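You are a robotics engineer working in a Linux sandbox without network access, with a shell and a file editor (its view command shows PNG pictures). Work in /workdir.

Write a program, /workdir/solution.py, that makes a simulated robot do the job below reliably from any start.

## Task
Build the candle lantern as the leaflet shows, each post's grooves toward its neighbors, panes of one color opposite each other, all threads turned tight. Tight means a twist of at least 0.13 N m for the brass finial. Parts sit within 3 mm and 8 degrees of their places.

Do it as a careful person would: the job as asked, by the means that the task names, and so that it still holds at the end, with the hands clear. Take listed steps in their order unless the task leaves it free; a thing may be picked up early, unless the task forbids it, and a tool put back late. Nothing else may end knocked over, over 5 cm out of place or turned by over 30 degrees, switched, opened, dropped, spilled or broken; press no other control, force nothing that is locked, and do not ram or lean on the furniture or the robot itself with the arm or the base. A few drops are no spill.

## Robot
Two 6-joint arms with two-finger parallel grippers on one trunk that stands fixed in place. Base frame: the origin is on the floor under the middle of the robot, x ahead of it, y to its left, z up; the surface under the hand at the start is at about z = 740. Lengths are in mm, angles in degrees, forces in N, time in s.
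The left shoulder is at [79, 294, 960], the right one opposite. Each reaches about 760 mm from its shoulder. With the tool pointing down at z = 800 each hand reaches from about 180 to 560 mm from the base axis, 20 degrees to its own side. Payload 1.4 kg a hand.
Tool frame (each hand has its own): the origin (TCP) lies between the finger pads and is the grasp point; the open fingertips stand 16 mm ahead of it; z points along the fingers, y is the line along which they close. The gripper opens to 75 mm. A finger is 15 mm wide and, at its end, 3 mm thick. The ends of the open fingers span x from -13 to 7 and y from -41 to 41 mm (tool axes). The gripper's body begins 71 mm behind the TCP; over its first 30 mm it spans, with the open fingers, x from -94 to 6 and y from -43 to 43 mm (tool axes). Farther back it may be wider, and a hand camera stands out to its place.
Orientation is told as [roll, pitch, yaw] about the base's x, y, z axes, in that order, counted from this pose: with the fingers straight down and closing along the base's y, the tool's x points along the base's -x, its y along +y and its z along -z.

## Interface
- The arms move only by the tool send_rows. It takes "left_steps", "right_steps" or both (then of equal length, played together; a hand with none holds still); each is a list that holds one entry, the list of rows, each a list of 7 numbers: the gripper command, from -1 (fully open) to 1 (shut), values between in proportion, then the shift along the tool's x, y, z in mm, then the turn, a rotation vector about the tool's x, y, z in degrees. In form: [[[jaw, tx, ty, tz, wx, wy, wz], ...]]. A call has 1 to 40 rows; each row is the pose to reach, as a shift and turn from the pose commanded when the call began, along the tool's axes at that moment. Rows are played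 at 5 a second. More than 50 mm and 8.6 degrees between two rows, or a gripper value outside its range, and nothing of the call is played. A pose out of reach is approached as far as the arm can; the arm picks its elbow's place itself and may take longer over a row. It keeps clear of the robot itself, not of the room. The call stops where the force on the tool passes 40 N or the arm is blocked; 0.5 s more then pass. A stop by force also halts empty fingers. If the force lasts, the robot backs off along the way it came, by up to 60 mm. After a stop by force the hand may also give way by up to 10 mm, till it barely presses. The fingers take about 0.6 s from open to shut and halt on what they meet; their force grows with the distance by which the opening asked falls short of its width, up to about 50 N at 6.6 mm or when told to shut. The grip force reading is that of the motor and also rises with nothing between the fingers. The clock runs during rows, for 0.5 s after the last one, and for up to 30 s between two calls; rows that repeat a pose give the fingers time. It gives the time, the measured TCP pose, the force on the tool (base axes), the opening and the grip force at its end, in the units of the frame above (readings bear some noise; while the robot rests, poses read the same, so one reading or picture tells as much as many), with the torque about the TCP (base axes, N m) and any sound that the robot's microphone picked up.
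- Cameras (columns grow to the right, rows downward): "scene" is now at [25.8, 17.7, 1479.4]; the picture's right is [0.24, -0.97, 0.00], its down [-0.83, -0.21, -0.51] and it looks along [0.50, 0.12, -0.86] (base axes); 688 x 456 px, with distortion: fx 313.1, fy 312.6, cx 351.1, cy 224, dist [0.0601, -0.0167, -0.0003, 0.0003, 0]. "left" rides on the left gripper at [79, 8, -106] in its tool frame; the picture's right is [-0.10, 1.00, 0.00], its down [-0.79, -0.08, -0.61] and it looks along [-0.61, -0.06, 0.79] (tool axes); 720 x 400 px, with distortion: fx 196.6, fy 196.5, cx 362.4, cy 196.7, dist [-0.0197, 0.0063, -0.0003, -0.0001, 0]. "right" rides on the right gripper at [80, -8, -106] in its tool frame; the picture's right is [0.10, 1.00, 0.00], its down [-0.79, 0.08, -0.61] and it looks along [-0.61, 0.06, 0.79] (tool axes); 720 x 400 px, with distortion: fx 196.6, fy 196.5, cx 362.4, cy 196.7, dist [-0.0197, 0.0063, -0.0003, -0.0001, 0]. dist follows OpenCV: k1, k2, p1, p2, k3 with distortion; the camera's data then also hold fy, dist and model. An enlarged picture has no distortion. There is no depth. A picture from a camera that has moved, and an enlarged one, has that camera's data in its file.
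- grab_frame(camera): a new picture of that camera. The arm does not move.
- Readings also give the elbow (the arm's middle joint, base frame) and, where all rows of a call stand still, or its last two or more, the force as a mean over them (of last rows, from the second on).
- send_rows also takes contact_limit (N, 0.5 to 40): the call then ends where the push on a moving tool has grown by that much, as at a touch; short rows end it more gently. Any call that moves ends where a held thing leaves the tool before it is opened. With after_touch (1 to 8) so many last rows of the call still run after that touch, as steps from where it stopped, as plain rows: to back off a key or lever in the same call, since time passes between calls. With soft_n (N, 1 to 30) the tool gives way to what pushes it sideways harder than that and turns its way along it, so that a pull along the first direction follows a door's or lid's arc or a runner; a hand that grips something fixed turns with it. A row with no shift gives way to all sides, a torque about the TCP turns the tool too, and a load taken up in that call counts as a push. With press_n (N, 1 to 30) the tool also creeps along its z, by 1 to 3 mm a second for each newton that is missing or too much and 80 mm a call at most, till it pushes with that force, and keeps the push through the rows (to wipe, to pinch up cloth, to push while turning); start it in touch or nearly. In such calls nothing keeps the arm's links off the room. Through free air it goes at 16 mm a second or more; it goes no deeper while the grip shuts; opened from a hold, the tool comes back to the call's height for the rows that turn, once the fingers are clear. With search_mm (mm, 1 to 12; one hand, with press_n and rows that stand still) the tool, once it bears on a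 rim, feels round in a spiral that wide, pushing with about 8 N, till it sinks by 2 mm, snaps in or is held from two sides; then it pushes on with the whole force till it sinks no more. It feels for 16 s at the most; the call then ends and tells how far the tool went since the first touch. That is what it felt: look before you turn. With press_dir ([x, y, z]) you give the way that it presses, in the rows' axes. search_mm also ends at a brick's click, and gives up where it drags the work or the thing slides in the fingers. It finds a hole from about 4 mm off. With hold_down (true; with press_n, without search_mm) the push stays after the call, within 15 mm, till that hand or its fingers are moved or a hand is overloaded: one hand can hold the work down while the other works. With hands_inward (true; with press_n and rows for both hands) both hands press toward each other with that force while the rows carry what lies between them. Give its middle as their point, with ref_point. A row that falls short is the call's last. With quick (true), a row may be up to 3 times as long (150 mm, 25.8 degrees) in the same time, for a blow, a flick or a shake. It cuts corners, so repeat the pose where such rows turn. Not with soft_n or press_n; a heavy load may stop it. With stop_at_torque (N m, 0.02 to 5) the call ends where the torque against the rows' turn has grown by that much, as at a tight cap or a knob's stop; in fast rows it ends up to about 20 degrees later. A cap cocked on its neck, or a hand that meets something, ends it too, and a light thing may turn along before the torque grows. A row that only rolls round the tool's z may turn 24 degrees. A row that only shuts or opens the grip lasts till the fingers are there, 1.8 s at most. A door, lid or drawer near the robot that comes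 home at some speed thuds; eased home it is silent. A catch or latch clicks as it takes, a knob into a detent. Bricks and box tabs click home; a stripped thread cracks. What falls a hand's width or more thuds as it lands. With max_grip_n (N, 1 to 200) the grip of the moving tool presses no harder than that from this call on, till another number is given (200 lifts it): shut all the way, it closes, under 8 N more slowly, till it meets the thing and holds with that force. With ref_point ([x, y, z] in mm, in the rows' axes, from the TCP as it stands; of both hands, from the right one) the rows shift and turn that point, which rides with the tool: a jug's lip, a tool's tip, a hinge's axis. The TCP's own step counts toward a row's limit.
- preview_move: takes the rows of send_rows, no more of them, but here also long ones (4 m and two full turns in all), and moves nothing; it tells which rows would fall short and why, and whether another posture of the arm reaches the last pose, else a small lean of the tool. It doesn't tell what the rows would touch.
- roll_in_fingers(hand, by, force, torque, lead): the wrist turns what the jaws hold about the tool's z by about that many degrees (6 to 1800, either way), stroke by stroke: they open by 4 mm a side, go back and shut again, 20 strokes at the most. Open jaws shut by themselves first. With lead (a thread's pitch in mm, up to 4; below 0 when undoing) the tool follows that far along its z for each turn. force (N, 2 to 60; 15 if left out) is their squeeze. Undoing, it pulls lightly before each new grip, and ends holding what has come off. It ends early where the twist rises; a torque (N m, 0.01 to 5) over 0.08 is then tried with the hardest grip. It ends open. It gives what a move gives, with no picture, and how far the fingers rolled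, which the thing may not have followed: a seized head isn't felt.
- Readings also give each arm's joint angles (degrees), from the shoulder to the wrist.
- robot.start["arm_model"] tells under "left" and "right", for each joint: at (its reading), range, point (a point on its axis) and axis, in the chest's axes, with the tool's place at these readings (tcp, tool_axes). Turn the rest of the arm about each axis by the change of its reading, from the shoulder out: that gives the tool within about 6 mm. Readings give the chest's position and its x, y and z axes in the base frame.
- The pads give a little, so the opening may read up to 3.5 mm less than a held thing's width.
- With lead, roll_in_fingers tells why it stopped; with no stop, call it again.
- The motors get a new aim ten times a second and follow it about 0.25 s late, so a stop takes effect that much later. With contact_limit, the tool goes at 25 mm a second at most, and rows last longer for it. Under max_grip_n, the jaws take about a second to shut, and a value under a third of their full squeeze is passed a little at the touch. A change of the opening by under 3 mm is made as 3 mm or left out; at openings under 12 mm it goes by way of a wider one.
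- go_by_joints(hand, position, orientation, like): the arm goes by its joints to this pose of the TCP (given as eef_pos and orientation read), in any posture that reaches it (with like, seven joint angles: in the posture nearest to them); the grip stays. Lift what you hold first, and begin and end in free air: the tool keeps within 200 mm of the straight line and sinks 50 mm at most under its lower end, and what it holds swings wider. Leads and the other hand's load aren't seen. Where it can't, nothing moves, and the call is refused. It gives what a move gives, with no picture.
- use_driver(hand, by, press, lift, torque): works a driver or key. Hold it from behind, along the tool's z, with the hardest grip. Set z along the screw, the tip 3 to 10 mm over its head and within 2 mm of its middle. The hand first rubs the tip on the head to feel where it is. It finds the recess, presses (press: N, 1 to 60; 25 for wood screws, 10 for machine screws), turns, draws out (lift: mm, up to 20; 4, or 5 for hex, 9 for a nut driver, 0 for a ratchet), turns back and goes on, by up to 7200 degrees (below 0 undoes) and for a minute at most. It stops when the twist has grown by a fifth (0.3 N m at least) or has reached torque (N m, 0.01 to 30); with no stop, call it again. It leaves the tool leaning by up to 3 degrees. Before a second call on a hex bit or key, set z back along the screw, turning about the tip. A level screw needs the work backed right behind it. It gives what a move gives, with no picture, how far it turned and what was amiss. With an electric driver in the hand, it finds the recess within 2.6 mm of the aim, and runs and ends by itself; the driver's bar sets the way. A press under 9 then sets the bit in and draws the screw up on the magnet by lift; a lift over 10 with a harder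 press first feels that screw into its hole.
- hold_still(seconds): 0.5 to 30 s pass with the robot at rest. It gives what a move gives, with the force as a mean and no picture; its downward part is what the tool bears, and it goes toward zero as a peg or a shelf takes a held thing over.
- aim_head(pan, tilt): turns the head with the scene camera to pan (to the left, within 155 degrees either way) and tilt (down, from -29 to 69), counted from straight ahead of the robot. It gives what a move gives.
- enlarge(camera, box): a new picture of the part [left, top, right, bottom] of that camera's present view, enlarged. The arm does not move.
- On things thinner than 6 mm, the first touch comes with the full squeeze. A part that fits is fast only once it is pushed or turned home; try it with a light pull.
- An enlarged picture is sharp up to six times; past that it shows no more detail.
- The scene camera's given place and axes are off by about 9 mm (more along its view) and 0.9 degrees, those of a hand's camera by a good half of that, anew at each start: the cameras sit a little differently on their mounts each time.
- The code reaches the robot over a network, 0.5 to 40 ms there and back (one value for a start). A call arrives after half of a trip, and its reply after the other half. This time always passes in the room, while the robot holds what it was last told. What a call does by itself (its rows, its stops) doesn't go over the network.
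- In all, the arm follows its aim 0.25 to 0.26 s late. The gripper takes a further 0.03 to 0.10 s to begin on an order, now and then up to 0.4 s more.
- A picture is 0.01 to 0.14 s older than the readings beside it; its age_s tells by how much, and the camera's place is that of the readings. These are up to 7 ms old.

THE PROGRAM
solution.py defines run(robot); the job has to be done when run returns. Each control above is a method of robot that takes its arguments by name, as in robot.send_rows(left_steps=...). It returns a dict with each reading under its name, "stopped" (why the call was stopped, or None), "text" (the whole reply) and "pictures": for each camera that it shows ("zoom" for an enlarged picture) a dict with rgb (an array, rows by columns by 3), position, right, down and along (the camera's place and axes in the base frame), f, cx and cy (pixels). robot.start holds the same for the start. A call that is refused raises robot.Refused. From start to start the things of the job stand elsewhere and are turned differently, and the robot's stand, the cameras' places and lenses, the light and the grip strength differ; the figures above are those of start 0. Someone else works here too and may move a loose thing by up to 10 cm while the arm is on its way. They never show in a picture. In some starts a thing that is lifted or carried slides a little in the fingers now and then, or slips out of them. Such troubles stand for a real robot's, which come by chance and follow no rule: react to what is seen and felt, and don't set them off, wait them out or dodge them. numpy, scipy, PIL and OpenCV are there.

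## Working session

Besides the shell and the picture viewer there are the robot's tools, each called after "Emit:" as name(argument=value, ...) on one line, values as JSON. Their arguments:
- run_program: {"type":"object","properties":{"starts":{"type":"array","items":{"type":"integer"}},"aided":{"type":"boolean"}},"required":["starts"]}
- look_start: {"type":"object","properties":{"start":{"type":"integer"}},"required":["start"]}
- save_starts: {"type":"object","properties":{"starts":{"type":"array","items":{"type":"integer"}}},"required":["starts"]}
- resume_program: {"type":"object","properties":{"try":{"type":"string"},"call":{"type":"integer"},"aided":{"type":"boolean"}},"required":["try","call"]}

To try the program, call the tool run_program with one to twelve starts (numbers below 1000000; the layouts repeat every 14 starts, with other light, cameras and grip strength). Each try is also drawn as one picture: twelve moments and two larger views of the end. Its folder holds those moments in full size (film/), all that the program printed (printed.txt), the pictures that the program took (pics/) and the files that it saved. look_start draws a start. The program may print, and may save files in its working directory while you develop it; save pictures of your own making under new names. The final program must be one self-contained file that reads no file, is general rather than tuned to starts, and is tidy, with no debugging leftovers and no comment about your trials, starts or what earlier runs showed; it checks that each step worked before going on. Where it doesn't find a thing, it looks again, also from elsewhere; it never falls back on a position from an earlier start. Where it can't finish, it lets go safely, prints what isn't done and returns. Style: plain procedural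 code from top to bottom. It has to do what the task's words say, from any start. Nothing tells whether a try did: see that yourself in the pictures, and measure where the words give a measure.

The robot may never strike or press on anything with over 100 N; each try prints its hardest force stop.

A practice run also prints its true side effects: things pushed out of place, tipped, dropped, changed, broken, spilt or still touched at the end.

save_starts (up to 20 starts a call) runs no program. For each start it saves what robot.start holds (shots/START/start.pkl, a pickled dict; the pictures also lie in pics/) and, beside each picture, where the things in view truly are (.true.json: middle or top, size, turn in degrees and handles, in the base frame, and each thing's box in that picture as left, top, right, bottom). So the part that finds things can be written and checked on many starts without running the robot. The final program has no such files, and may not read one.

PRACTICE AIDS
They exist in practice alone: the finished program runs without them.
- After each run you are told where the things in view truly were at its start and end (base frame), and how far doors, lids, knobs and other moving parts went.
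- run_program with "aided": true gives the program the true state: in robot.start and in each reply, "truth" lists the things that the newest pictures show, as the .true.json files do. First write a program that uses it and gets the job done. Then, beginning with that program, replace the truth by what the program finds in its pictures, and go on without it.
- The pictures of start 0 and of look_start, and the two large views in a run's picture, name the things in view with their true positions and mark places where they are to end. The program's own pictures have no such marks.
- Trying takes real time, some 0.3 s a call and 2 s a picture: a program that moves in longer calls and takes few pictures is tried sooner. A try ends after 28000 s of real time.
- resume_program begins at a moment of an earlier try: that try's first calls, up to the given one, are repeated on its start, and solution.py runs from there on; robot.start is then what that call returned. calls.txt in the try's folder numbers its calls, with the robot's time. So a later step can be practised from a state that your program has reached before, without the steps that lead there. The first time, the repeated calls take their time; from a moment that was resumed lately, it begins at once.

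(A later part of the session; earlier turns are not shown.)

Emit:
run_program(starts=[42,44,47])

```text
start 42: the program crashed; ended at 706 s after 586 calls; force stops 0; side effects: lantern pane is still touched; picture: runs/015_start42/film.png
truly, at the start (base frame, mm): lantern base middle [500.0, 213.0, 820.0], turned -87.0 degrees; grooved post middle [552.0, 37.0, 814.0], turned -85.0 degrees; grooved post middle [556.0, -13.0, 814.0], turned -85.0 degrees; grooved post middle [561.0, -62.0, 814.0], turned -85.0 degrees; grooved post middle [565.0, -112.0, 814.0], turned -85.0 degrees; candle cup middle [604.0, 373.0, 749.0], turned -162.0 degrees; pillar candle middle [349.0, 234.0, 774.0], turned 71.0 degrees; pink pane middle [370.0, 373.0, 808.0], turned -53.0 degrees; teal pane middle [442.0, 427.0, 808.0], turned -53.0 degrees; pink pane middle [410.0, 403.0, 808.0], turned -53.0 degrees; teal pane middle [482.0, 456.0, 808.0], turned -53.0 degrees; top frame middle [356.0, -18.0, 745.0], turned -120.0 degrees; brass finial middle [415.0, -203.0, 752.0], turned -11.0 degrees; brass finial middle [615.0, 93.0, 752.0], turned 78.0 degrees; brass finial middle [497.0, -207.0, 752.0], turned 117.0 degrees; brass finial middle [669.0, -161.0, 752.0], turned -103.0 degrees
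truly, at the end (base frame, mm): lantern base middle [325.0, 11.0, 820.0], turned -91.0 degrees; grooved post middle [275.0, 62.0, 818.0], turned -91.0 degrees; grooved post middle [375.0, 61.0, 818.0], turned 177.0 degrees; grooved post middle [275.0, -38.0, 818.0], turned 0.0 degrees; grooved post middle [374.0, -39.0, 818.0], turned 90.0 degrees; candle cup middle [325.0, 10.0, 765.0], turned 154.0 degrees; pillar candle middle [325.0, 11.0, 794.0], turned -109.0 degrees; pink pane middle [275.0, 12.0, 820.0], turned -91.0 degrees; teal pane middle [325.0, 61.0, 820.0], turned 0.0 degrees; pink pane middle [374.0, 10.0, 820.0], turned -90.0 degrees; teal pane middle [74.0, 571.0, 1004.0], turned 85.0 degrees; top frame middle [366.0, -375.0, 745.0], turned -120.0 degrees; brass finial middle [415.0, -203.0, 752.0], turned -11.0 degrees; brass finial middle [615.0, 93.0, 752.0], turned 78.0 degrees; brass finial middle [497.0, -207.0, 752.0], turned 117.0 degrees; brass finial middle [669.0, -161.0, 752.0], turned -103.0 degrees
Trying again: the left arm was stopped: it fell short
Traceback (most recent call last):
  File "solution.py", line 1575, in persist
    if not step(*arguments):
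           ~~~~^^^^^^^^^^^^
  File "solution.py", line 1741, in fit_panes
    return fit_parts(kind, sides)
  File "solution.py", line 1700, in fit_parts
    if not move_best(loose, goal):
           ~~~~~~~~~^^^^^^^^^^^^^
  File "solution.py", line 1614, in move_best
    carry(body, goal, plan)
    ~~~~~^^^^^^^^^^^^^^^^^^
  File "solution.py", line 1843, in g
    r = f(*a, **k)
  File "solution.py", line 1551, in carry
    set_in(hand, goal, plan.target)
    ~~~~~~^^^^^^^^^^^^^^^^^^^^^^^^^
  File "solution.py", line 1505, in set_in
    slide_to(hand, over(goal.entry + 4), 5)
    ~~~~~~~~^^^^^^^^^^^^^^^^^^^^^^^^^^^^^^^
  File "solution.py", line 1449, in slide_to
    raise Trouble('the %s arm was stopped: %s' % (hand, stopped))
<run_path>.Trouble: the left arm was stopped: it fell short

During handling of the above exception, another exception occurred:

Traceback (most recent call last):
  File "solution.py", line 1881, in run
    try: _run(robot)
         ~~~~^^^^^^^
  File "solution.py", line 1805, in run
    persist(step, *arguments)
    ~~~~~~~^^^^^^^^^^^^^^^^^^
  File "solution.py", line 1843, in g
    r = f(*a, **k)
  File "solution.py", line 1582, in persist
    regroup()
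    ~~~~~~~^^
  File "solution.py", line 1843, in g
    r = f(*a, **k)
  File "solution.py", line 1567, in regroup
    resurvey()
    ~~~~~~~~^^
  File "solution.py", line 1843, in g
    r = f(*a, **k)
  File "solution.py", line 1134, in resurvey
    park(hand)
    ~~~~^^^^^^
  File "solution.py", line 635, in park
    travel(hand, goal)
    ~~~~~~^^^^^^^^^^^^
  File "solution.py", line 1843, in g
    r = f(*a, **k)
  File "solution.py", line 628, in travel
    raise Trouble('the %s arm was stopped: %s' % (hand, stopped))
<run_path>.Trouble: the left arm was stopped: it fell short

start 44: the program crashed; ended at 268 s after 303 calls; force stops 0; side effects: none; picture: runs/015_start44/film.png
truly, at the start (base frame, mm): lantern base middle [549.0, 161.0, 820.0], turned 162.0 degrees; grooved post middle [492.0, -31.0, 814.0], turned -76.0 degrees; grooved post middle [504.0, -80.0, 814.0], turned -76.0 degrees; grooved post middle [516.0, -128.0, 814.0], turned -76.0 degrees; grooved post middle [529.0, -177.0, 814.0], turned -76.0 degrees; candle cup middle [402.0, 99.0, 749.0], turned -118.0 degrees; pillar candle middle [617.0, -24.0, 774.0], turned -141.0 degrees; pink pane middle [279.0, 323.0, 808.0], turned -86.0 degrees; teal pane middle [369.0, 330.0, 808.0], turned -86.0 degrees; pink pane middle [329.0, 327.0, 808.0], turned -86.0 degrees; teal pane middle [419.0, 333.0, 808.0], turned -86.0 degrees; top frame middle [378.0, -382.0, 745.0], turned -92.0 degrees; brass finial middle [528.0, -282.0, 752.0], turned 38.0 degrees; brass finial middle [356.0, -205.0, 752.0], turned -63.0 degrees; brass finial middle [368.0, 7.0, 752.0], turned -160.0 degrees; brass finial middle [670.0, -237.0, 752.0], turned -174.0 degrees
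truly, at the end (base frame, mm): lantern base middle [325.0, -25.0, 820.0], turned 90.0 degrees; grooved post middle [492.0, -31.0, 814.0], turned -76.0 degrees; grooved post middle [504.0, -80.0, 814.0], turned -76.0 degrees; grooved post middle [516.0, -128.0, 814.0], turned -76.0 degrees; grooved post middle [529.0, -177.0, 814.0], turned -76.0 degrees; candle cup middle [324.0, -24.0, 765.0], turned -147.0 degrees; pillar candle middle [617.0, -24.0, 774.0], turned -141.0 degrees; pink pane middle [279.0, 323.0, 808.0], turned -86.0 degrees; teal pane middle [369.0, 330.0, 808.0], turned -86.0 degrees; pink pane middle [329.0, 327.0, 808.0], turned -86.0 degrees; teal pane middle [419.0, 333.0, 808.0], turned -86.0 degrees; top frame middle [378.0, -382.0, 745.0], turned -92.0 degrees; brass finial middle [528.0, -282.0, 752.0], turned 38.0 degrees; brass finial middle [356.0, -205.0, 752.0], turned -63.0 degrees; brass finial middle [289.0, 106.0, 752.0], turned -160.0 degrees; brass finial middle [670.0, -237.0, 752.0], turned -174.0 degrees
Trying again: the candle is not in sight
Trying again: the candle is not in sight
Trying again: the candle is not in sight
Trying again: the candle is not in sight
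Trying again: the candle is not in sight
Trying again: the candle is not in sight
Trying again: the candle is not in sight
Traceback (most recent call last):
  File "solution.py", line 1881, in run
    try: _run(robot)
         ~~~~^^^^^^^
  File "solution.py", line 1805, in run
    persist(step, *arguments)
    ~~~~~~~^^^^^^^^^^^^^^^^^^
  File "solution.py", line 1843, in g
    r = f(*a, **k)
  File "solution.py", line 1575, in persist
    if not step(*arguments):
           ~~~~^^^^^^^^^^^^
  File "solution.py", line 1701, in fit_parts
    bring_nearer(need(max(loose, key=found)))
                 ~~~~^^^^^^^^^^^^^^^^^^^^^^^
  File "solution.py", line 1603, in need
    raise Trouble('the %s is not in sight' % body.name)
<run_path>.Trouble: the candle is not in sight

start 47: the program crashed; ended at 727 s after 672 calls; force stops 0; side effects: lantern pane is still touched; picture: runs/015_start47/film.png
truly, at the start (base frame, mm): lantern base middle [539.0, 126.0, 820.0], turned -104.0 degrees; grooved post middle [578.0, -19.0, 814.0], turned -120.0 degrees; grooved post middle [553.0, -62.0, 814.0], turned -120.0 degrees; grooved post middle [527.0, -105.0, 814.0], turned -120.0 degrees; grooved post middle [502.0, -149.0, 814.0], turned -120.0 degrees; candle cup middle [452.0, 261.0, 749.0], turned 74.0 degrees; pillar candle middle [291.0, 350.0, 774.0], turned 137.0 degrees; pink pane middle [409.0, 468.0, 808.0], turned -115.0 degrees; teal pane middle [490.0, 431.0, 808.0], turned -115.0 degrees; pink pane middle [454.0, 447.0, 808.0], turned -115.0 degrees; teal pane middle [536.0, 410.0, 808.0], turned -115.0 degrees; top frame middle [364.0, -27.0, 745.0], turned 3.0 degrees; brass finial middle [400.0, 184.0, 752.0], turned 15.0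 degrees; brass finial middle [309.0, 89.0, 752.0], turned 23.0 degrees; brass finial middle [349.0, -143.0, 752.0], turned 25.0 degrees; brass finial middle [475.0, -306.0, 752.0], turned 155.0 degrees
truly, at the end (base frame, mm): lantern base middle [314.0, -16.0, 820.0], turned 179.0 degrees; grooved post middle [364.0, -66.0, 818.0], turned 90.0 degrees; grooved post middle [265.0, 35.0, 818.0], turned -91.0 degrees; grooved post middle [264.0, -65.0, 818.0], turned 0.0 degrees; grooved post middle [365.0, 34.0, 818.0], turned 177.0 degrees; candle cup middle [315.0, -15.0, 765.0], turned -2.0 degrees; pillar candle middle [315.0, -16.0, 794.0], turned 31.0 degrees; pink pane middle [264.0, -15.0, 820.0], turned 90.0 degrees; teal pane middle [314.0, 34.0, 820.0], turned 180.0 degrees; pink pane middle [364.0, -17.0, 820.0], turned 89.0 degrees; teal pane middle [296.0, -69.0, 960.0], turned 179.0 degrees; top frame middle [543.0, -451.0, 745.0], turned -87.0 degrees; brass finial middle [352.0, 205.0, 752.0], turned 28.0 degrees; brass finial middle [309.0, 89.0, 752.0], turned 23.0 degrees; brass finial middle [349.0, -143.0, 752.0], turned 25.0 degrees; brass finial middle [475.0, -306.0, 752.0], turned 155.0 degrees
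Traceback (most recent call last):
  File "solution.py", line 1881, in run
    try: _run(robot)
         ~~~~^^^^^^^
  File "solution.py", line 1805, in run
    persist(step, *arguments)
    ~~~~~~~^^^^^^^^^^^^^^^^^^
  File "solution.py", line 1843, in g
    r = f(*a, **k)
  File "solution.py", line 1575, in persist
    if not step(*arguments):
           ~~~~^^^^^^^^^^^^
  File "solution.py", line 1741, in fit_panes
    return fit_parts(kind, sides)
  File "solution.py", line 1700, in fit_parts
    if not move_best(loose, goal):
           ~~~~~~~~~^^^^^^^^^^^^^
  File "solution.py", line 1614, in move_best
    carry(body, goal, plan)
    ~~~~~^^^^^^^^^^^^^^^^^^
  File "solution.py", line 1843, in g
    r = f(*a, **k)
  File "solution.py", line 1551, in carry
    set_in(hand, goal, plan.target)
    ~~~~~~^^^^^^^^^^^^^^^^^^^^^^^^^
  File "solution.py", line 1515, in set_in
    slide_to(hand, raised(aim_of(hand), 6), 5)
    ~~~~~~~~^^^^^^^^^^^^^^^^^^^^^^^^^^^^^^^^^^
  File "solution.py", line 1446, in slide_to
    stopped = glide(hand, T, step)
  File "solution.py", line 492, in glide
    return play(hand, joints_for(hand, between(aim_of(hand), T, step)), **options)
  File "solution.py", line 480, in play
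    stopped = command('send_rows', **{hand + '_steps': [rows]}, **options)['stopped']
              ~~~~~~~^^^^^^^^^^^^^^^^^^^^^^^^^^^^^^^^^^^^^^^^^^^^^^^^^^^^^
  File "solution.py", line 1829, in command
    r = _command(name, **k); DEV.calls += 1
  File "solution.py", line 427, in command
    reply = getattr(world.robot, name)(**arguments)
Refused: row 1 steps farther than a row can; nothing moved
```

```bash
cd /workdir && ls src && wc -l src/*.py
```

```text
e_settle.py
e_survey.py
fake.py
mk.sh
p1_kin.py
p2_shapes.py
p3_move.py
p4_see.py
p5_find.py
p6_cal.py
p7_plan.py
p8_act.py
p9_job.py
t_a.py
t_b.py
t_c.py
t_c2.py
t_c3.py
t_d.py
t_e.py
t_f.py
t_g.py
t_h.py
t_i.py
t_j.py
t_k.py
t_l.py
t_m.py
t_n.py
x_dev.py
    15 src/e_settle.py
    21 src/e_survey.py
    45 src/fake.py
   212 src/p1_kin.py
   211 src/p2_shapes.py
   230 src/p3_move.py
   298 src/p4_see.py
   194 src/p5_find.py
   110 src/p6_cal.py
   123 src/p7_plan.py
   207 src/p8_act.py
   222 src/p9_job.py
    33 src/t_a.py
    26 src/t_b.py
    56 src/t_c.py
    59 src/t_c2.py
    56 src/t_c3.py
    18 src/t_d.py
    11 src/t_e.py
     4 src/t_f.py
    21 src/t_g.py
    13 src/t_h.py
     9 src/t_i.py
    13 src/t_j.py
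    17 src/t_k.py
    27 src/t_l.py
    20 src/t_m.py
    23 src/t_n.py
    94 src/x_dev.py
  2388 total
```

```bash
cd /workdir/src && cat p1_kin.py p2_shapes.py
```

```text
"""Builds the candle lantern.

The program keeps a small model of the table: each thing has a shape and a pose, and the poses are fitted to the
edges and colours in the pictures. Both arms are first calibrated against that model. Each part is then taken,
lined up with its place under the eyes of the hand cameras, set in by feel and checked.
Lengths are in mm, angles in degrees, forces in N. A pose is a 4 x 4 matrix.
"""
from functools import lru_cache
from types import SimpleNamespace as Record

import cv2
import numpy as np
from scipy.optimize import least_squares
from scipy.sparse.csgraph import dijkstra
from scipy.spatial import ConvexHull, cKDTree
from scipy.spatial.transform import Rotation

TABLE = 740.
SIDE = {'left': 1., 'right': -1.}
OTHER = {'left': 'right', 'right': 'left'}
JOINT_LOW = np.array([-148., -88., 20., -88., 2., -118.])
JOINT_HIGH = np.array([173., 118., 175., 88., 178., 118.])
# The usual size and the spread of an arm's errors, in the order of arm_errors.
ERROR_MEAN, ERROR_SPREAD = np.array([
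    (0, 1), (.4, .7), (-.3, .9), (1, 2.5), (0, 2.2), (0, 2.5), (0, 15), (0, 10), (-1, 4), (0, .3), (-.95, .4), (0, .2),
    (0, 3), (0, 5), (0, 7), (0, .5), (0, .4), (0, .4),
    (0, .01), (.04, .02), (.1, .1), (.23, .2), (.12, .2), (0, .01), (0, .01), (.02, .03), (0, .02), (.17, .12), (.24, .15), (0, .01)]).T
UP = np.array([0., 0., 1.])
FINGERS_DOWN = np.diag([-1., 1., -1.])

world = Record(robot=None, reply=None, bodies={}, arms={}, lenses={}, random=np.random.default_rng(0))


class Trouble(Exception):
    """A step did not go as planned."""


# ---------------------------------------------------------------- poses

def rotation(vector):
    vector = np.asarray(vector, float)
    matrices = Rotation.from_rotvec(vector.reshape(-1, 3), degrees=True).as_matrix()
    return matrices.reshape(vector.shape[:-1] + (3, 3))


def about(axis, angle):
    return rotation(np.asarray(angle, float)[..., None] * axis)


def pose(position=(0, 0, 0), axes=np.eye(3)):
    position = np.asarray(position, float)
    T = np.zeros(np.broadcast_shapes(position.shape[:-1], axes.shape[:-2]) + (4, 4))
    T[..., :3, :3], T[..., :3, 3], T[..., 3, 3] = axes, position, 1
    return T


def upright(position=(0, 0, 0), yaw=0.):
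    return pose(position, about(UP, yaw))


def tool(position, yaw=0., tilt=0.):
    """A hand whose fingers point down, swung by tilt toward the direction yaw."""
    return pose(position, about(UP, yaw) @ about([0, -1, 0], tilt) @ FINGERS_DOWN)


def raised(T, height):
    return pose(np.asarray(height, float)[..., None] * UP) @ T


def inverse(T):
    axes = np.swapaxes(T[..., :3, :3], -1, -2)
    return pose(-(axes @ T[..., :3, 3:])[..., 0], axes)


def apply(T, points):
    return np.asarray(points, float) @ np.swapaxes(T[..., :3, :3], -1, -2) + T[..., None, :3, 3]


def from_six(six):
    six = np.asarray(six, float)
    return pose(six[..., :3], rotation(six[..., 3:]))


def to_six(T):
    turn = Rotation.from_matrix(T[..., :3, :3].reshape(-1, 3, 3)).as_rotvec(degrees=True)
    return np.concatenate([T[..., :3, 3], turn.reshape(T.shape[:-2] + (3,))], -1)


def length(vector):
    return np.linalg.norm(vector, axis=-1)


def wrap(angle, period=360.):
    return (angle + period / 2) % period - period / 2


def yaw_of(T):
    return np.degrees(np.arctan2(T[..., 1, 0] - T[..., 0, 1], T[..., 0, 0] + T[..., 1, 1]))


def lean_of(T):
    return np.degrees(np.arccos(np.clip(T[..., 2, 2], -1, 1)))


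def bearing(vector):
    return np.degrees(np.arctan2(vector[..., 1], vector[..., 0]))


def between(A, B, step, turn=7.):
    """Poses along the straight way from A to B, without A."""
    six = to_six(inverse(A) @ B)
    count = int(np.ceil(max(length(six[:3]) / step, length(six[3:]) / turn, 1e-6)))
    return A @ from_six(np.arange(1, count + 1)[:, None] / count * six)


# ---------------------------------------------------------------- arms

def shoulder(hand):
    return np.array([60., 300. * SIDE[hand], 960.])


def arm_plane(azimuth):
    """The normal of the arm's plane, and a function for the direction in it at an angle from the vertical."""
    ahead = about(UP, azimuth)
    return ahead[..., 1], lambda a: np.sin(np.radians(a))[..., None] * ahead[..., 0] + np.cos(np.radians(a))[..., None] * UP


def chain(hand, joints):
    """The pose of the tool, and the places of shoulder, elbow and the two wrist joints."""
    side = SIDE[hand]
    q = np.moveaxis(np.asarray(joints, float), -1, 0)
    normal, way = arm_plane(-side * q[0])
    root = shoulder(hand) + 20 * way(90.)
    elbow = root + 264 * way(q[1])
    bend = elbow + 245 * way(q[1] + q[2]) + 60 * way(q[1] + q[2] - 90)
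    pitch = q[1] + q[2] + q[3]
    wrist = bend + 74 * way(pitch)
    axes = about(side * way(pitch - 90), q[4] - 90) @ np.stack([-way(pitch - 90), normal, way(pitch)], -1)
    axes = axes @ about(UP, -side * q[5])
    return pose(wrist + axes @ [44, 0, 166.6], axes), np.stack([root, elbow, bend, wrist], -2)


def solve_joints(hand, T):
    """The joint angles for a pose of the tool; not a number where it is out of reach."""
    side = SIDE[hand]
    x, z = T[..., :3, 0], T[..., :3, 2]
    wrist = T[..., :3, 3] - 44 * x - 166.6 * z - shoulder(hand)
    azimuth = bearing(wrist)
    normal, way = arm_plane(azimuth)
    pitch = wrap(np.degrees(np.arctan2((z * way(90.)).sum(-1), z[..., 2])) - 108) + 108
    bend = wrist - 20 * way(90.) - 74 * way(pitch)
    forearm = np.hypot(245, 60)
    cosine = (length(bend) ** 2 - 264 ** 2 - forearm ** 2) / (2 * 264 * forearm)
    fold = np.arccos(np.where(np.abs(cosine) <= 1, cosine, np.nan))
    q1 = np.degrees(np.arctan2((bend * way(90.)).sum(-1), bend[..., 2])
                    - np.arctan2(forearm * np.sin(fold), 264 + forearm * cosine))
    q2 = np.degrees(fold + np.arctan2(60, 245))
    q4 = 90 + side * np.degrees(np.arcsin(np.clip((z * normal).sum(-1), -1, 1)))
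    back = -way(pitch - 90)
    q5 = -side * np.degrees(np.arctan2((np.cross(back, x) * z).sum(-1), (back * x).sum(-1)))
    return np.stack([-side * azimuth, q1, q2, pitch - q1 - q2, q4, q5], -1)


def arm_errors(hand, errors):
    """What sets an arm's true pose apart from its readings: joint offsets, its root's pose, droop and camera mount."""
    root = pose(shoulder(hand)) @ from_six(errors[6:12]) @ pose(-shoulder(hand))
    return Record(values=errors, offsets=errors[:6], root=root, mount=from_six(errors[12:18]), stretch=errors[18:24], play=errors[24:])


def deviation(hand, joints, errors):
    """By how much the true joint angles exceed the readings: the arm's weight bends the joints and takes up their play."""
    T, points = chain(hand, joints)
    _, way = arm_plane(-SIDE[hand] * joints[..., 0])
    weight = T[..., :3, :] @ (-30, 0, -110, 1)
    root, elbow, bend, far = np.moveaxis((np.concatenate([points[..., :3, :], weight[..., None, :]], -2) * way(90.)[..., None, :]).sum(-1), -1, 0)
    sideways = SIDE[hand] * (np.cross(UP, weight - points[..., 3, :]) * way(joints[..., 1:4].sum(-1) - 90)).sum(-1)
    moments = np.stack([0 * far, far + .8 * bend + elbow - 2.8 * root, far + .8 * bend - 1.8 * elbow, far - bend, sideways, 0 * far], -1) / 100
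    return errors.offsets + errors.stretch * moments + errors.play * np.tanh(5 * moments)


def true_joints(hand, readings, errors):
    joints = readings + errors.offsets
    for _ in range(3):
        joints = readings + deviation(hand, joints, errors)
    return joints


def joints_for(hand, T):
    """The true joint angles that bring the tool to a true pose."""
    return solve_joints(hand, inverse(world.arms[hand].errors.root) @ T)


def tool_at(hand, joints):
    return world.arms[hand].errors.root @ chain(hand, joints)[0]


def slack(hand, joints):
    """How far the joints are from their limits and the wrist from the shoulder's axis; negative out of reach."""
    both = np.stack([joints, joints - world.arms[hand].errors.offsets])
    upper, fore, pitch = np.moveaxis(np.radians(np.cumsum(joints[..., 1:4], -1)), -1, 0)
    wrist = 20 + 264 * np.sin(upper) + 245 * np.sin(fore) - 60 * np.cos(fore) + 74 * np.sin(pitch)
    return np.nan_to_num(np.minimum(np.minimum(both - JOINT_LOW, JOINT_HIGH - both).min((0, -1)), (wrist - 90) / 4), nan=-99.)


def arm_balls(hand, joints):
    """The middles of balls of radius BALL that cover the arm from the shoulder to the wrist."""
    points = apply(world.arms[hand].errors.root, chain(hand, joints)[1])
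    share = np.linspace(0, 1, 6, endpoint=False)[:, None]
    links = [points[..., i:i + 1, :] * (1 - share) + points[..., i + 1:i + 2, :] * share for i in (0, 1)]
    return np.concatenate(links + [points[..., 2:, :]], -2)


# ---------------------------------------------------------------- shapes
# A shape has convex solids (for hiding, colour and clearance) and the edges that show in pictures.

BALL = 52.
CORNERS = np.array([(1, 1), (-1, 1), (-1, -1), (1, -1)])
BASE_TOP, POCKET_FLOOR, RECESS_FLOOR, ROD_TOP, ROD_PITCH = 20., 15., 16., 159., 50.
POST_HEIGHT, PANE_HEIGHT, FRAME_HEIGHT, CUP_FLOOR = 124., 119., 10., 3.
HOLDER_TOP, RACK_FLOOR, RACK_TOP = 12., 8., 28.
PEGS, SLOTS = (-75, -25, 25, 75), (-67.5, -22.5, 22.5, 67.5)


def rectangle(half_x, half_y, x=0., y=0.):
    return CORNERS * (half_x, half_y) + (x, y)


def circle(radius, x=0., y=0., count=12):
    angle = np.arange(count) * 2 * np.pi / count
    return np.column_stack([x + radius * np.cos(angle), y + radius * np.sin(angle)])


def at_height(outline, z):
    return np.column_stack([outline, np.full(len(outline), z)])


def prism(outline, low, high):
    return np.vstack([at_height(outline, low), at_height(outline, high)])


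def rim(outline, z):
    points = at_height(outline, z)
    return list(zip(points, np.roll(points, -1, 0)))


def ring(radius, z, x=0., y=0.):
    return rim(circle(radius, x, y, int(16 + 4 * radius)), z)


def cage(outline, low, high, bevel=.4):
    low, high = low + bevel, high - bevel
    return rim(outline, low) + rim(outline, high) + list(zip(at_height(outline, low), at_height(outline, high)))


def line_points(lines, spacing=1.):
    """Points along lines, and the direction of the line at each."""
    points, ways = [np.zeros((0, 3))], [np.zeros((0, 3))]
    for start, end in np.array(lines, float):
        count = max(int(length(end - start) / spacing), 1)
        points.append(start + (end - start) * (np.arange(count)[:, None] + .5) / count)
        ways.append(np.tile((end - start) / length(end - start), (count, 1)))
    return np.vstack(points), np.vstack(ways)


def faces_of(corners):
    """The planes of a convex solid, as rows of normal and offset."""
    planes = ConvexHull(corners).equations
    return planes[np.unique(planes.round(4) + 0., axis=0, return_index=True)[1]]


def skin_of(corners, spacing=7.):
    """Points spread over a convex solid."""
    points = []
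    for a, b, c in corners[ConvexHull(corners).simplices]:
        count = int(np.ceil(max(length(a - b), length(b - c), length(c - a)) / spacing * 1.5))
        i, j = np.array([(i, j) for i in range(count + 1) for j in range(count + 1 - i)]).T / count
        points.append(a + i[:, None] * (b - a) + j[:, None] * (c - a))
    points = np.vstack(points)
    return points[np.unique((points // spacing).astype(int), axis=0, return_index=True)[1]]


def shape(colour, solids, lines=(), tubes=(), balls=()):
    """Tubes are upright, as x, y, low, high and radius; balls lie on the axis, as height and radius."""
    outer = [prism(circle(r, x, y), low, high) for x, y, low, high, r in tubes]
    solids = [np.asarray(solid, float) for solid in solids] + outer
    corners = np.vstack(solids)
    low, high = corners.min(0), corners.max(0)
    skins = [skin_of(solid) for solid in solids]
    points, ways = line_points(lines) if len(lines) else (np.zeros((0, 3)),) * 2
    box = prism(rectangle(*(high - low)[:2] / 2, *(high + low)[:2] / 2), low[2], high[2])
    return Record(colour=colour, solids=solids, faces=[faces_of(solid) for solid in solids], skin=np.vstack(skins),
                  paint=np.vstack(skins[:max(len(solids) - len(outer), 1)]), points=points, ways=ways, tubes=tubes,
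                  balls=balls, box=box, middle=(low + high) / 2, radius=length(high - low) / 2)


def base_shape():
    lines = cage(rectangle(69.8, 69.8), 0, BASE_TOP) + ring(26.1, BASE_TOP - .4)
    for x, y in CORNERS * ROD_PITCH:
        lines += rim(rectangle(10.85, 10.85, x, y), BASE_TOP - .4) + ring(1.5, ROD_TOP - .2, x, y)
    rods = [(x, y, BASE_TOP, ROD_TOP - 1, 2.25) for x, y in CORNERS * ROD_PITCH]
    return shape('walnut', [prism(rectangle(70, 70), 0, BASE_TOP)], lines, rods)


def frame_shape():
    lines = cage(rectangle(70, 70), 0, FRAME_HEIGHT) + cage(rectangle(38.2, 38.2), 0, FRAME_HEIGHT)
    for x, y in CORNERS * ROD_PITCH:
        lines += ring(3.45, FRAME_HEIGHT - .4, x, y)
    bars = [rectangle(70, 16, 0, 54 * s) for s in (1, -1)] + [rectangle(16, 70, 54 * s, 0) for s in (1, -1)]
    return shape('walnut', [prism(bar, 0, FRAME_HEIGHT) for bar in bars], lines)


def post_shape(low=0.):
    """The grooves are in the faces toward +x and +y. Edges are kept from the height low on."""
    g, d = 3., 4.5
    outline = np.array([(-10, -10), (10, -10), (10, -g), (d, -g), (d, g), (10, g), (10, 10), (g, 10), (g, d), (-g, d),
                        (-g, 10), (-10, 10)])
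    blocks = [rectangle((x + 10) / 2, (y + 10) / 2, (x - 10) / 2, (y - 10) / 2) for x, y in ((d, d), (10, -g), (-g, 10))]
    blocks.append(rectangle((10 - g) / 2, (10 - g) / 2, (10 + g) / 2, (10 + g) / 2))
    lines = cage(outline * .992, low, POST_HEIGHT)[len(outline) * (low > 0):] + ring(2.8, POST_HEIGHT)
    return shape('pine', [prism(block, low, POST_HEIGHT) for block in blocks], lines)


def block_shape(colour, blocks):
    return shape(colour, [prism(*block) for block in blocks], sum((cage(*block) for block in blocks), []))


def rack_shape():
    ridges = [(rectangle(55, 4.4, 0, y + 7.5 * s), RACK_FLOOR, RACK_TOP) for y in SLOTS for s in (1, -1)]
    return block_shape('pine', [(rectangle(55, 90), 0, RACK_FLOOR)] + ridges)


def leaflet_shape():
    """A leaning board; its origin lies under the dark square of its view from above."""
    def on_board(points):
        return apply(pose((-101, -26, 1), about([1, 0, 0], 54)), at_height(np.array(points, float), 0))

    lines = [((-203, v), (203, v)) for v in (7, 94, 181, 268)] + [((u, 94), (u, 268)) for u in (-101, 101)]
    lines += [((u, 7), (u, 268)) for u in (-203, 0, 203)]
    for corners in (rectangle(210, 148.5, 0, 148.5), rectangle(35, 34.5, 101, 44)):
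        lines += list(zip(corners, np.roll(corners, 1, 0)))
    board = on_board(rectangle(210, 148.5, 0, 148.5))
    form = shape('walnut', [np.vstack([board, board * (1, 1, 0)])], [on_board(line) for line in lines])
    form.paint = on_board(np.vstack([circle(radius, 101, 44, 24) for radius in (18, 24, 30)]))
    return form


@lru_cache
def hand_shape(side, opening):
    solids = [prism(rectangle(50, 43, -44), -90, -70), prism(circle(30, -44), -140, -90),
              prism(rectangle(14, 19, -81), -112, -90), prism(circle(50, -46), -200, -140),
              prism(rectangle(46, 9, 30, 5 * side), -132, -118), prism(rectangle(17, 14, 85, 8 * side), -141, -107)]
    for s in (1, -1):
        flip = np.array([1, s, 1])
        sections = [(16, -6, 5, 2.5), (-6, -20, 7, 5.5), (-40, -60, 8, 19), (-56, -94, 8, 24), (-71, -94, 8, 24)]
        slices = [at_height(np.array([(x, opening / 2 + y) for x in (low, high) for y in (0, thick)]), z) * flip
                  for z, low, high, thick in sections]
        solids += [np.vstack(slices[:2]), np.vstack(slices[1:3]), np.vstack(slices[2:])]
    solids.append(prism(rectangle(50, opening / 2 + 1, -44), -71, -61))
    return shape('grey', solids)


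SHAPES = {
    'base': base_shape(),
    'frame': frame_shape(),
    'post': post_shape(),
    'holder': block_shape('pine', [(rectangle(100, 28), 0, HOLDER_TOP)]),
    'rack': rack_shape(),
    'leaflet': leaflet_shape(),
    'pink pane': block_shape('pink', [(rectangle(44.5, 2.5), 0, PANE_HEIGHT)]),
    'teal pane': block_shape('teal', [(rectangle(44.5, 2.5), 0, PANE_HEIGHT)]),
    'cup': shape('brass', [], ring(24.7, .3) + ring(24.7, 18) + ring(22.4, 18), [(0, 0, 0, 18, 24.8)]),
    'candle': shape('ivory', [], ring(19.8, .3) + ring(19.7, 67.7), [(0, 0, 0, 68, 20)]),
    'finial': shape('brass', [], ring(10.6, .2) + ring(10.6, 12), [(0, 0, 0, 12, 10.7)], [(18.9, 6.3)]),
}
POST_HEAD = post_shape(POST_HEIGHT - 8)


# ---------------------------------------------------------------- the model of the table
# A body lies at the pose "local" in its parent: on the table, in a holder, in the lantern or in a hand.

NOWHERE = pose((0, 0, -1e4))


def add_body(name, kind, local, parent=None):
    world.bodies[name] = Record(name=name, kind=kind, shape=SHAPES.get(kind), local=local, parent=parent)
    return world.bodies[name]


def where(body):
    return body.local if body.parent is None else where(body.parent) @ body.local


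def put(body, T):
    body.local = T if body.parent is None else inverse(where(body.parent)) @ T


def attach(body, parent):
    T = where(body)
    body.parent = parent
    put(body, T)


def lineage(body):
    return [] if body is None else [body] + lineage(body.parent)


def family(root):
    """A body with all that it carries."""
    return [b for b in world.bodies.values() if b.shape and any(a is root for a in lineage(b))]


def things(*kinds):
    return [b for b in world.bodies.values() if b.kind in (kinds or SHAPES)]


def spot(body):
    return where(body)[:3, 3]


def found(body):
    return spot(body)[2] > 0
```

```bash
cd /workdir/src && cat p3_move.py
```

```text
# ---------------------------------------------------------------- moving

def command(name, **arguments):
    reply = getattr(world.robot, name)(**arguments)
    if 'clock' in reply:
        world.reply = reply
        note_readings()
    return reply


def read_pose(hand):
    axes = Rotation.from_euler('xyz', world.reply[hand + '_orientation'], degrees=True).as_matrix()
    return pose(world.reply[hand + '_eef_pos'], axes @ FINGERS_DOWN)


def note_readings():
    for hand, arm in world.arms.items():
        joints = solve_joints(hand, read_pose(hand))
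        if np.isnan(joints).any():
            joints = np.delete(world.reply[hand + '_joint angles'], 2)
        arm.readings, arm.joints = joints, true_joints(hand, joints, arm.errors)
        arm.opening = world.reply[hand + '_grip_width']
        arm.force = np.array(world.reply[hand + '_force'])
        arm.body.local = tool_at(hand, arm.joints)
        arm.body.shape = hand_shape(SIDE[hand], round(max(arm.opening, 0)))


def hand_pose(hand):
    return world.arms[hand].body.local


def aim_of(hand):
    """The true pose that the arm was last told to take."""
    arm = world.arms[hand]
    readings = solve_joints(hand, arm.aim)
    return hand_pose(hand) if np.isnan(readings).any() else tool_at(hand, true_joints(hand, readings, arm.errors))


def load_of(hand):
    return next((b for b in things() if b.parent is world.arms[hand].grip), None)


def astray(hand, aim):
    miss = to_six(inverse(aim) @ read_pose(hand))
    return length(miss[:3]) > 10 or length(miss[3:]) > 3


def play(hand, joints, **options):
    """Sends the arm through these true joint angles. Gives the reason if it was stopped."""
    arm = world.arms[hand]
    if np.isnan(joints).any():
        raise Trouble('a pose is out of reach')
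    poses = chain(hand, joints - deviation(hand, joints, arm.errors))[0]
    for first in range(0, len(poses), 40):
        part = poses[first:first + 40]
        rows = [[arm.jaw] + row for row in to_six(inverse(arm.aim) @ part).tolist()]
        stopped = command('send_rows', **{hand + '_steps': [rows]}, **options)['stopped']
        if not stopped and astray(hand, part[-1]):
            rest()
            stopped = 'it fell short' if astray(hand, part[-1]) else None
        arm.aim = read_pose(hand) if stopped else part[-1]
        if stopped:
            return stopped
    return None


def glide(hand, T, step=20., **options):
    """Moves the tool along a straight line."""
    return play(hand, joints_for(hand, between(aim_of(hand), T, step)), **options)


def set_jaws(hand, opening, rows=1, **options):
    arm = world.arms[hand]
    arm.jaw = float(np.clip(1 - 2 * opening / 75, -1, 1))
    command('send_rows', **{hand + '_steps': [[[arm.jaw, 0, 0, 0, 0, 0, 0]] * rows]}, **options)


def rest(seconds=.5):
    command('hold_still', seconds=seconds)


def surroundings(hand, ignore=(), other_arm=True):
    """Points on all that this arm must keep clear of."""
    other = world.arms[OTHER[hand]]
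    ignore = family(world.arms[hand].body) + list(ignore) + ([] if other_arm else family(other.body))
    points = [apply(where(b), b.shape.skin) for b in world.bodies.values()
              if b.shape and found(b) and not any(b is i for i in ignore)]
    ball = skin_of(prism(circle(BALL, count=6), -BALL / 2, BALL / 2), 30)
    middles = [(0, 0, z) for z in range(750, 1450, 50)] + [shoulder(h) - z * UP for h in SIDE for z in (0, 50, 100)]
    middles = np.array(middles + (list(arm_balls(OTHER[hand], other.joints)) if other_arm else []))
    points = np.vstack(points + [(middles[:, None] + ball).reshape(-1, 3)])
    return Record(points=points, tree=cKDTree(points))


def stack_faces(faces):
    most = max(len(f) for f in faces)
    return np.array([f[np.arange(most) % len(f)] for f in faces])


def bulk(solids):
    corners = np.vstack(solids)
    return Record(faces=stack_faces([faces_of(s) for s in solids]), corners=corners, low=corners.min(0), high=corners.max(0))


def hand_bulk(hand, opening):
    return bulk(hand_shape(SIDE[hand], round(opening)).solids)


def loaded_bulk(hand):
    arm = world.arms[hand]
    loads = [apply(inverse(hand_pose(hand)) @ where(b), b.shape.box) for b in family(arm.body)[1:]]
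    return bulk(arm.body.shape.solids + loads)


def clearance(hand, joints, mover, around, most=30.):
    """For each set of joint angles, the gap between the arm and the table or the points around, up to most."""
    T = tool_at(hand, joints)
    gaps = np.minimum(apply(T, mover.corners)[..., 2].min(-1) - TABLE + 3, most)
    gaps = np.minimum(gaps, around.tree.query(arm_balls(hand, joints)[:, 8:], distance_upper_bound=BALL + most)[0].min(-1) - BALL)
    middles = apply(T, [(mover.low + mover.high) / 2])[:, 0]
    for i, near in enumerate(around.tree.query_ball_point(middles, length(mover.high - mover.low) / 2 + most)):
        points = apply(inverse(T[i]), around.points[near])
        points = points[((points > mover.low - most) & (points < mover.high + most)).all(-1)]
        if len(points):
            gaps[i] = min(gaps[i], (mover.faces[..., :3] @ points.T + mover.faces[..., 3:]).max(1).min())
    return gaps


def sweep(hand, joints):
    """The places of the tool, the camera side of the hand and the elbow: their travel measures a move."""
    T, points = chain(hand, joints)
    return np.concatenate([apply(T, [(0, 0, 0), (90, 0, -110), (-90, 0, -60)]), points[..., 1:2, :]], -2)


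def joint_steps(hand, start, end, step, turn=7.5):
    fine = start + (end - start) * np.linspace(0, 1, 13)[:, None]
    T = chain(hand, fine)[0]
    count = 12 * max(length(np.diff(sweep(hand, fine), axis=0)).max() / step,
                     length(to_six(inverse(T[:-1]) @ T[1:])[:, 3:]).max() / turn, 1e-3)
    count = int(np.ceil(count))
    return start + (end - start) * (np.arange(1, count + 1) / count)[:, None]


def find_route(hand, goal, margin):
    """Joint angles to pass through on a free way to the goal, or None."""
    start = world.arms[hand].joints
    mover, around = loaded_bulk(hand), surroundings(hand)
    ends = np.array([start, goal])
    end_gaps, end_sweeps = clearance(hand, ends, mover, around, margin), sweep(hand, ends)

    def free(joints):
        away = length(sweep(hand, joints)[:, None] - end_sweeps).max(-1)
        need = np.minimum((np.maximum(end_gaps, -1) - 2 + .15 * away).min(-1), margin)
        return clearance(hand, joints, mover, around, margin) >= need - 1e-6

    def passable(a, b):
        steps = joint_steps(hand, a, b, 14.)
        return all(free(steps[k::4]).all() for k in range(min(4, len(steps))))

    if passable(start, goal):
        return [goal]
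    for spread in (12, 25, 40):
        share = np.clip(world.random.uniform(-.3, 1.3, (90, 1)), 0, 1)
        vias = start + (goal - start) * share + world.random.normal((0, -1, 0, 0, 0, 0), .7, (90, 6)) * spread
        vias = vias[slack(hand, vias) > 2]
        nodes = np.vstack([ends, vias[free(vias)]])
        places = sweep(hand, nodes)
        cost = length(places[:, None] - places).max(-1) + np.abs(nodes[:, None] - nodes).max(-1) + 20
        cost[0, 1] = cost[1, 0] = np.inf
        checked = set()
        for _ in range(60):
            distance, before = dijkstra(cost, indices=1, return_predecessors=True)
            if np.isinf(distance[0]):
                break
            way = [0]
            while way[-1] != 1:
                way.append(before[way[-1]])
            for a, b in zip(way, way[1:]):
                if (a, b) not in checked and not passable(nodes[a], nodes[b]):
                    cost[a, b] = cost[b, a] = np.inf
                    break
                checked.add((a, b))
            else:
                return nodes[way[1:]]
    return None


def forget_drift(hand):
    """Drops the correction that the last look made to the arm's pose: it holds only near there."""
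    arm = world.arms[hand]
    arm.errors = arm_errors(hand, arm.errors.values)
    note_readings()


def travel(hand, goal, margin=22.):
    """Takes the arm to these joint angles, round all that is known."""
    forget_drift(hand)
    route = None if np.isnan(goal).any() else find_route(hand, goal, margin)
    if route is None:
        raise Trouble('no free way for the %s arm' % hand)
    step = 30. if load_of(hand) else 45.
    ends = [world.arms[hand].joints] + list(route)
    stopped = play(hand, np.vstack([joint_steps(hand, a, b, step) for a, b in zip(ends, ends[1:])]))
    if stopped:
        raise Trouble('the %s arm was stopped: %s' % (hand, stopped))


def park(hand):
    """Swings the arm aside, out of the way and out of the scene camera's view."""
    goal = joints_for(hand, tool(shoulder(hand) + (20, 270 * SIDE[hand], 90), 85 * SIDE[hand], 30))
    if np.abs(goal - world.arms[hand].joints).max() > 10:
        travel(hand, goal)


def begin(robot):
    world.robot, world.reply = robot, robot.start
    world.bodies.clear()
    for camera, picture in robot.start['pictures'].items():
        world.lenses[camera] = Record(size=np.array(picture['rgb'].shape[1::-1]), f=picture['f'],
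                                      centre=np.array([picture['cx'], picture['cy']]), k1=picture.get('dist', [0])[0],
                                      table=np.array([210., 205., 185.]))
    for hand in SIDE:
        body = add_body(hand + ' hand', 'hand', read_pose(hand))
        mount = inverse(read_pose(hand)) @ camera_pose(robot.start['pictures'][hand])
        add_body(hand, 'camera', mount, body)
        world.arms[hand] = Record(body=body, grip=add_body(hand + ' grip', 'grip', pose(), body), mount=mount,
                                  aim=read_pose(hand), jaw=-1., errors=arm_errors(hand, ERROR_MEAN))
    note_readings()
```

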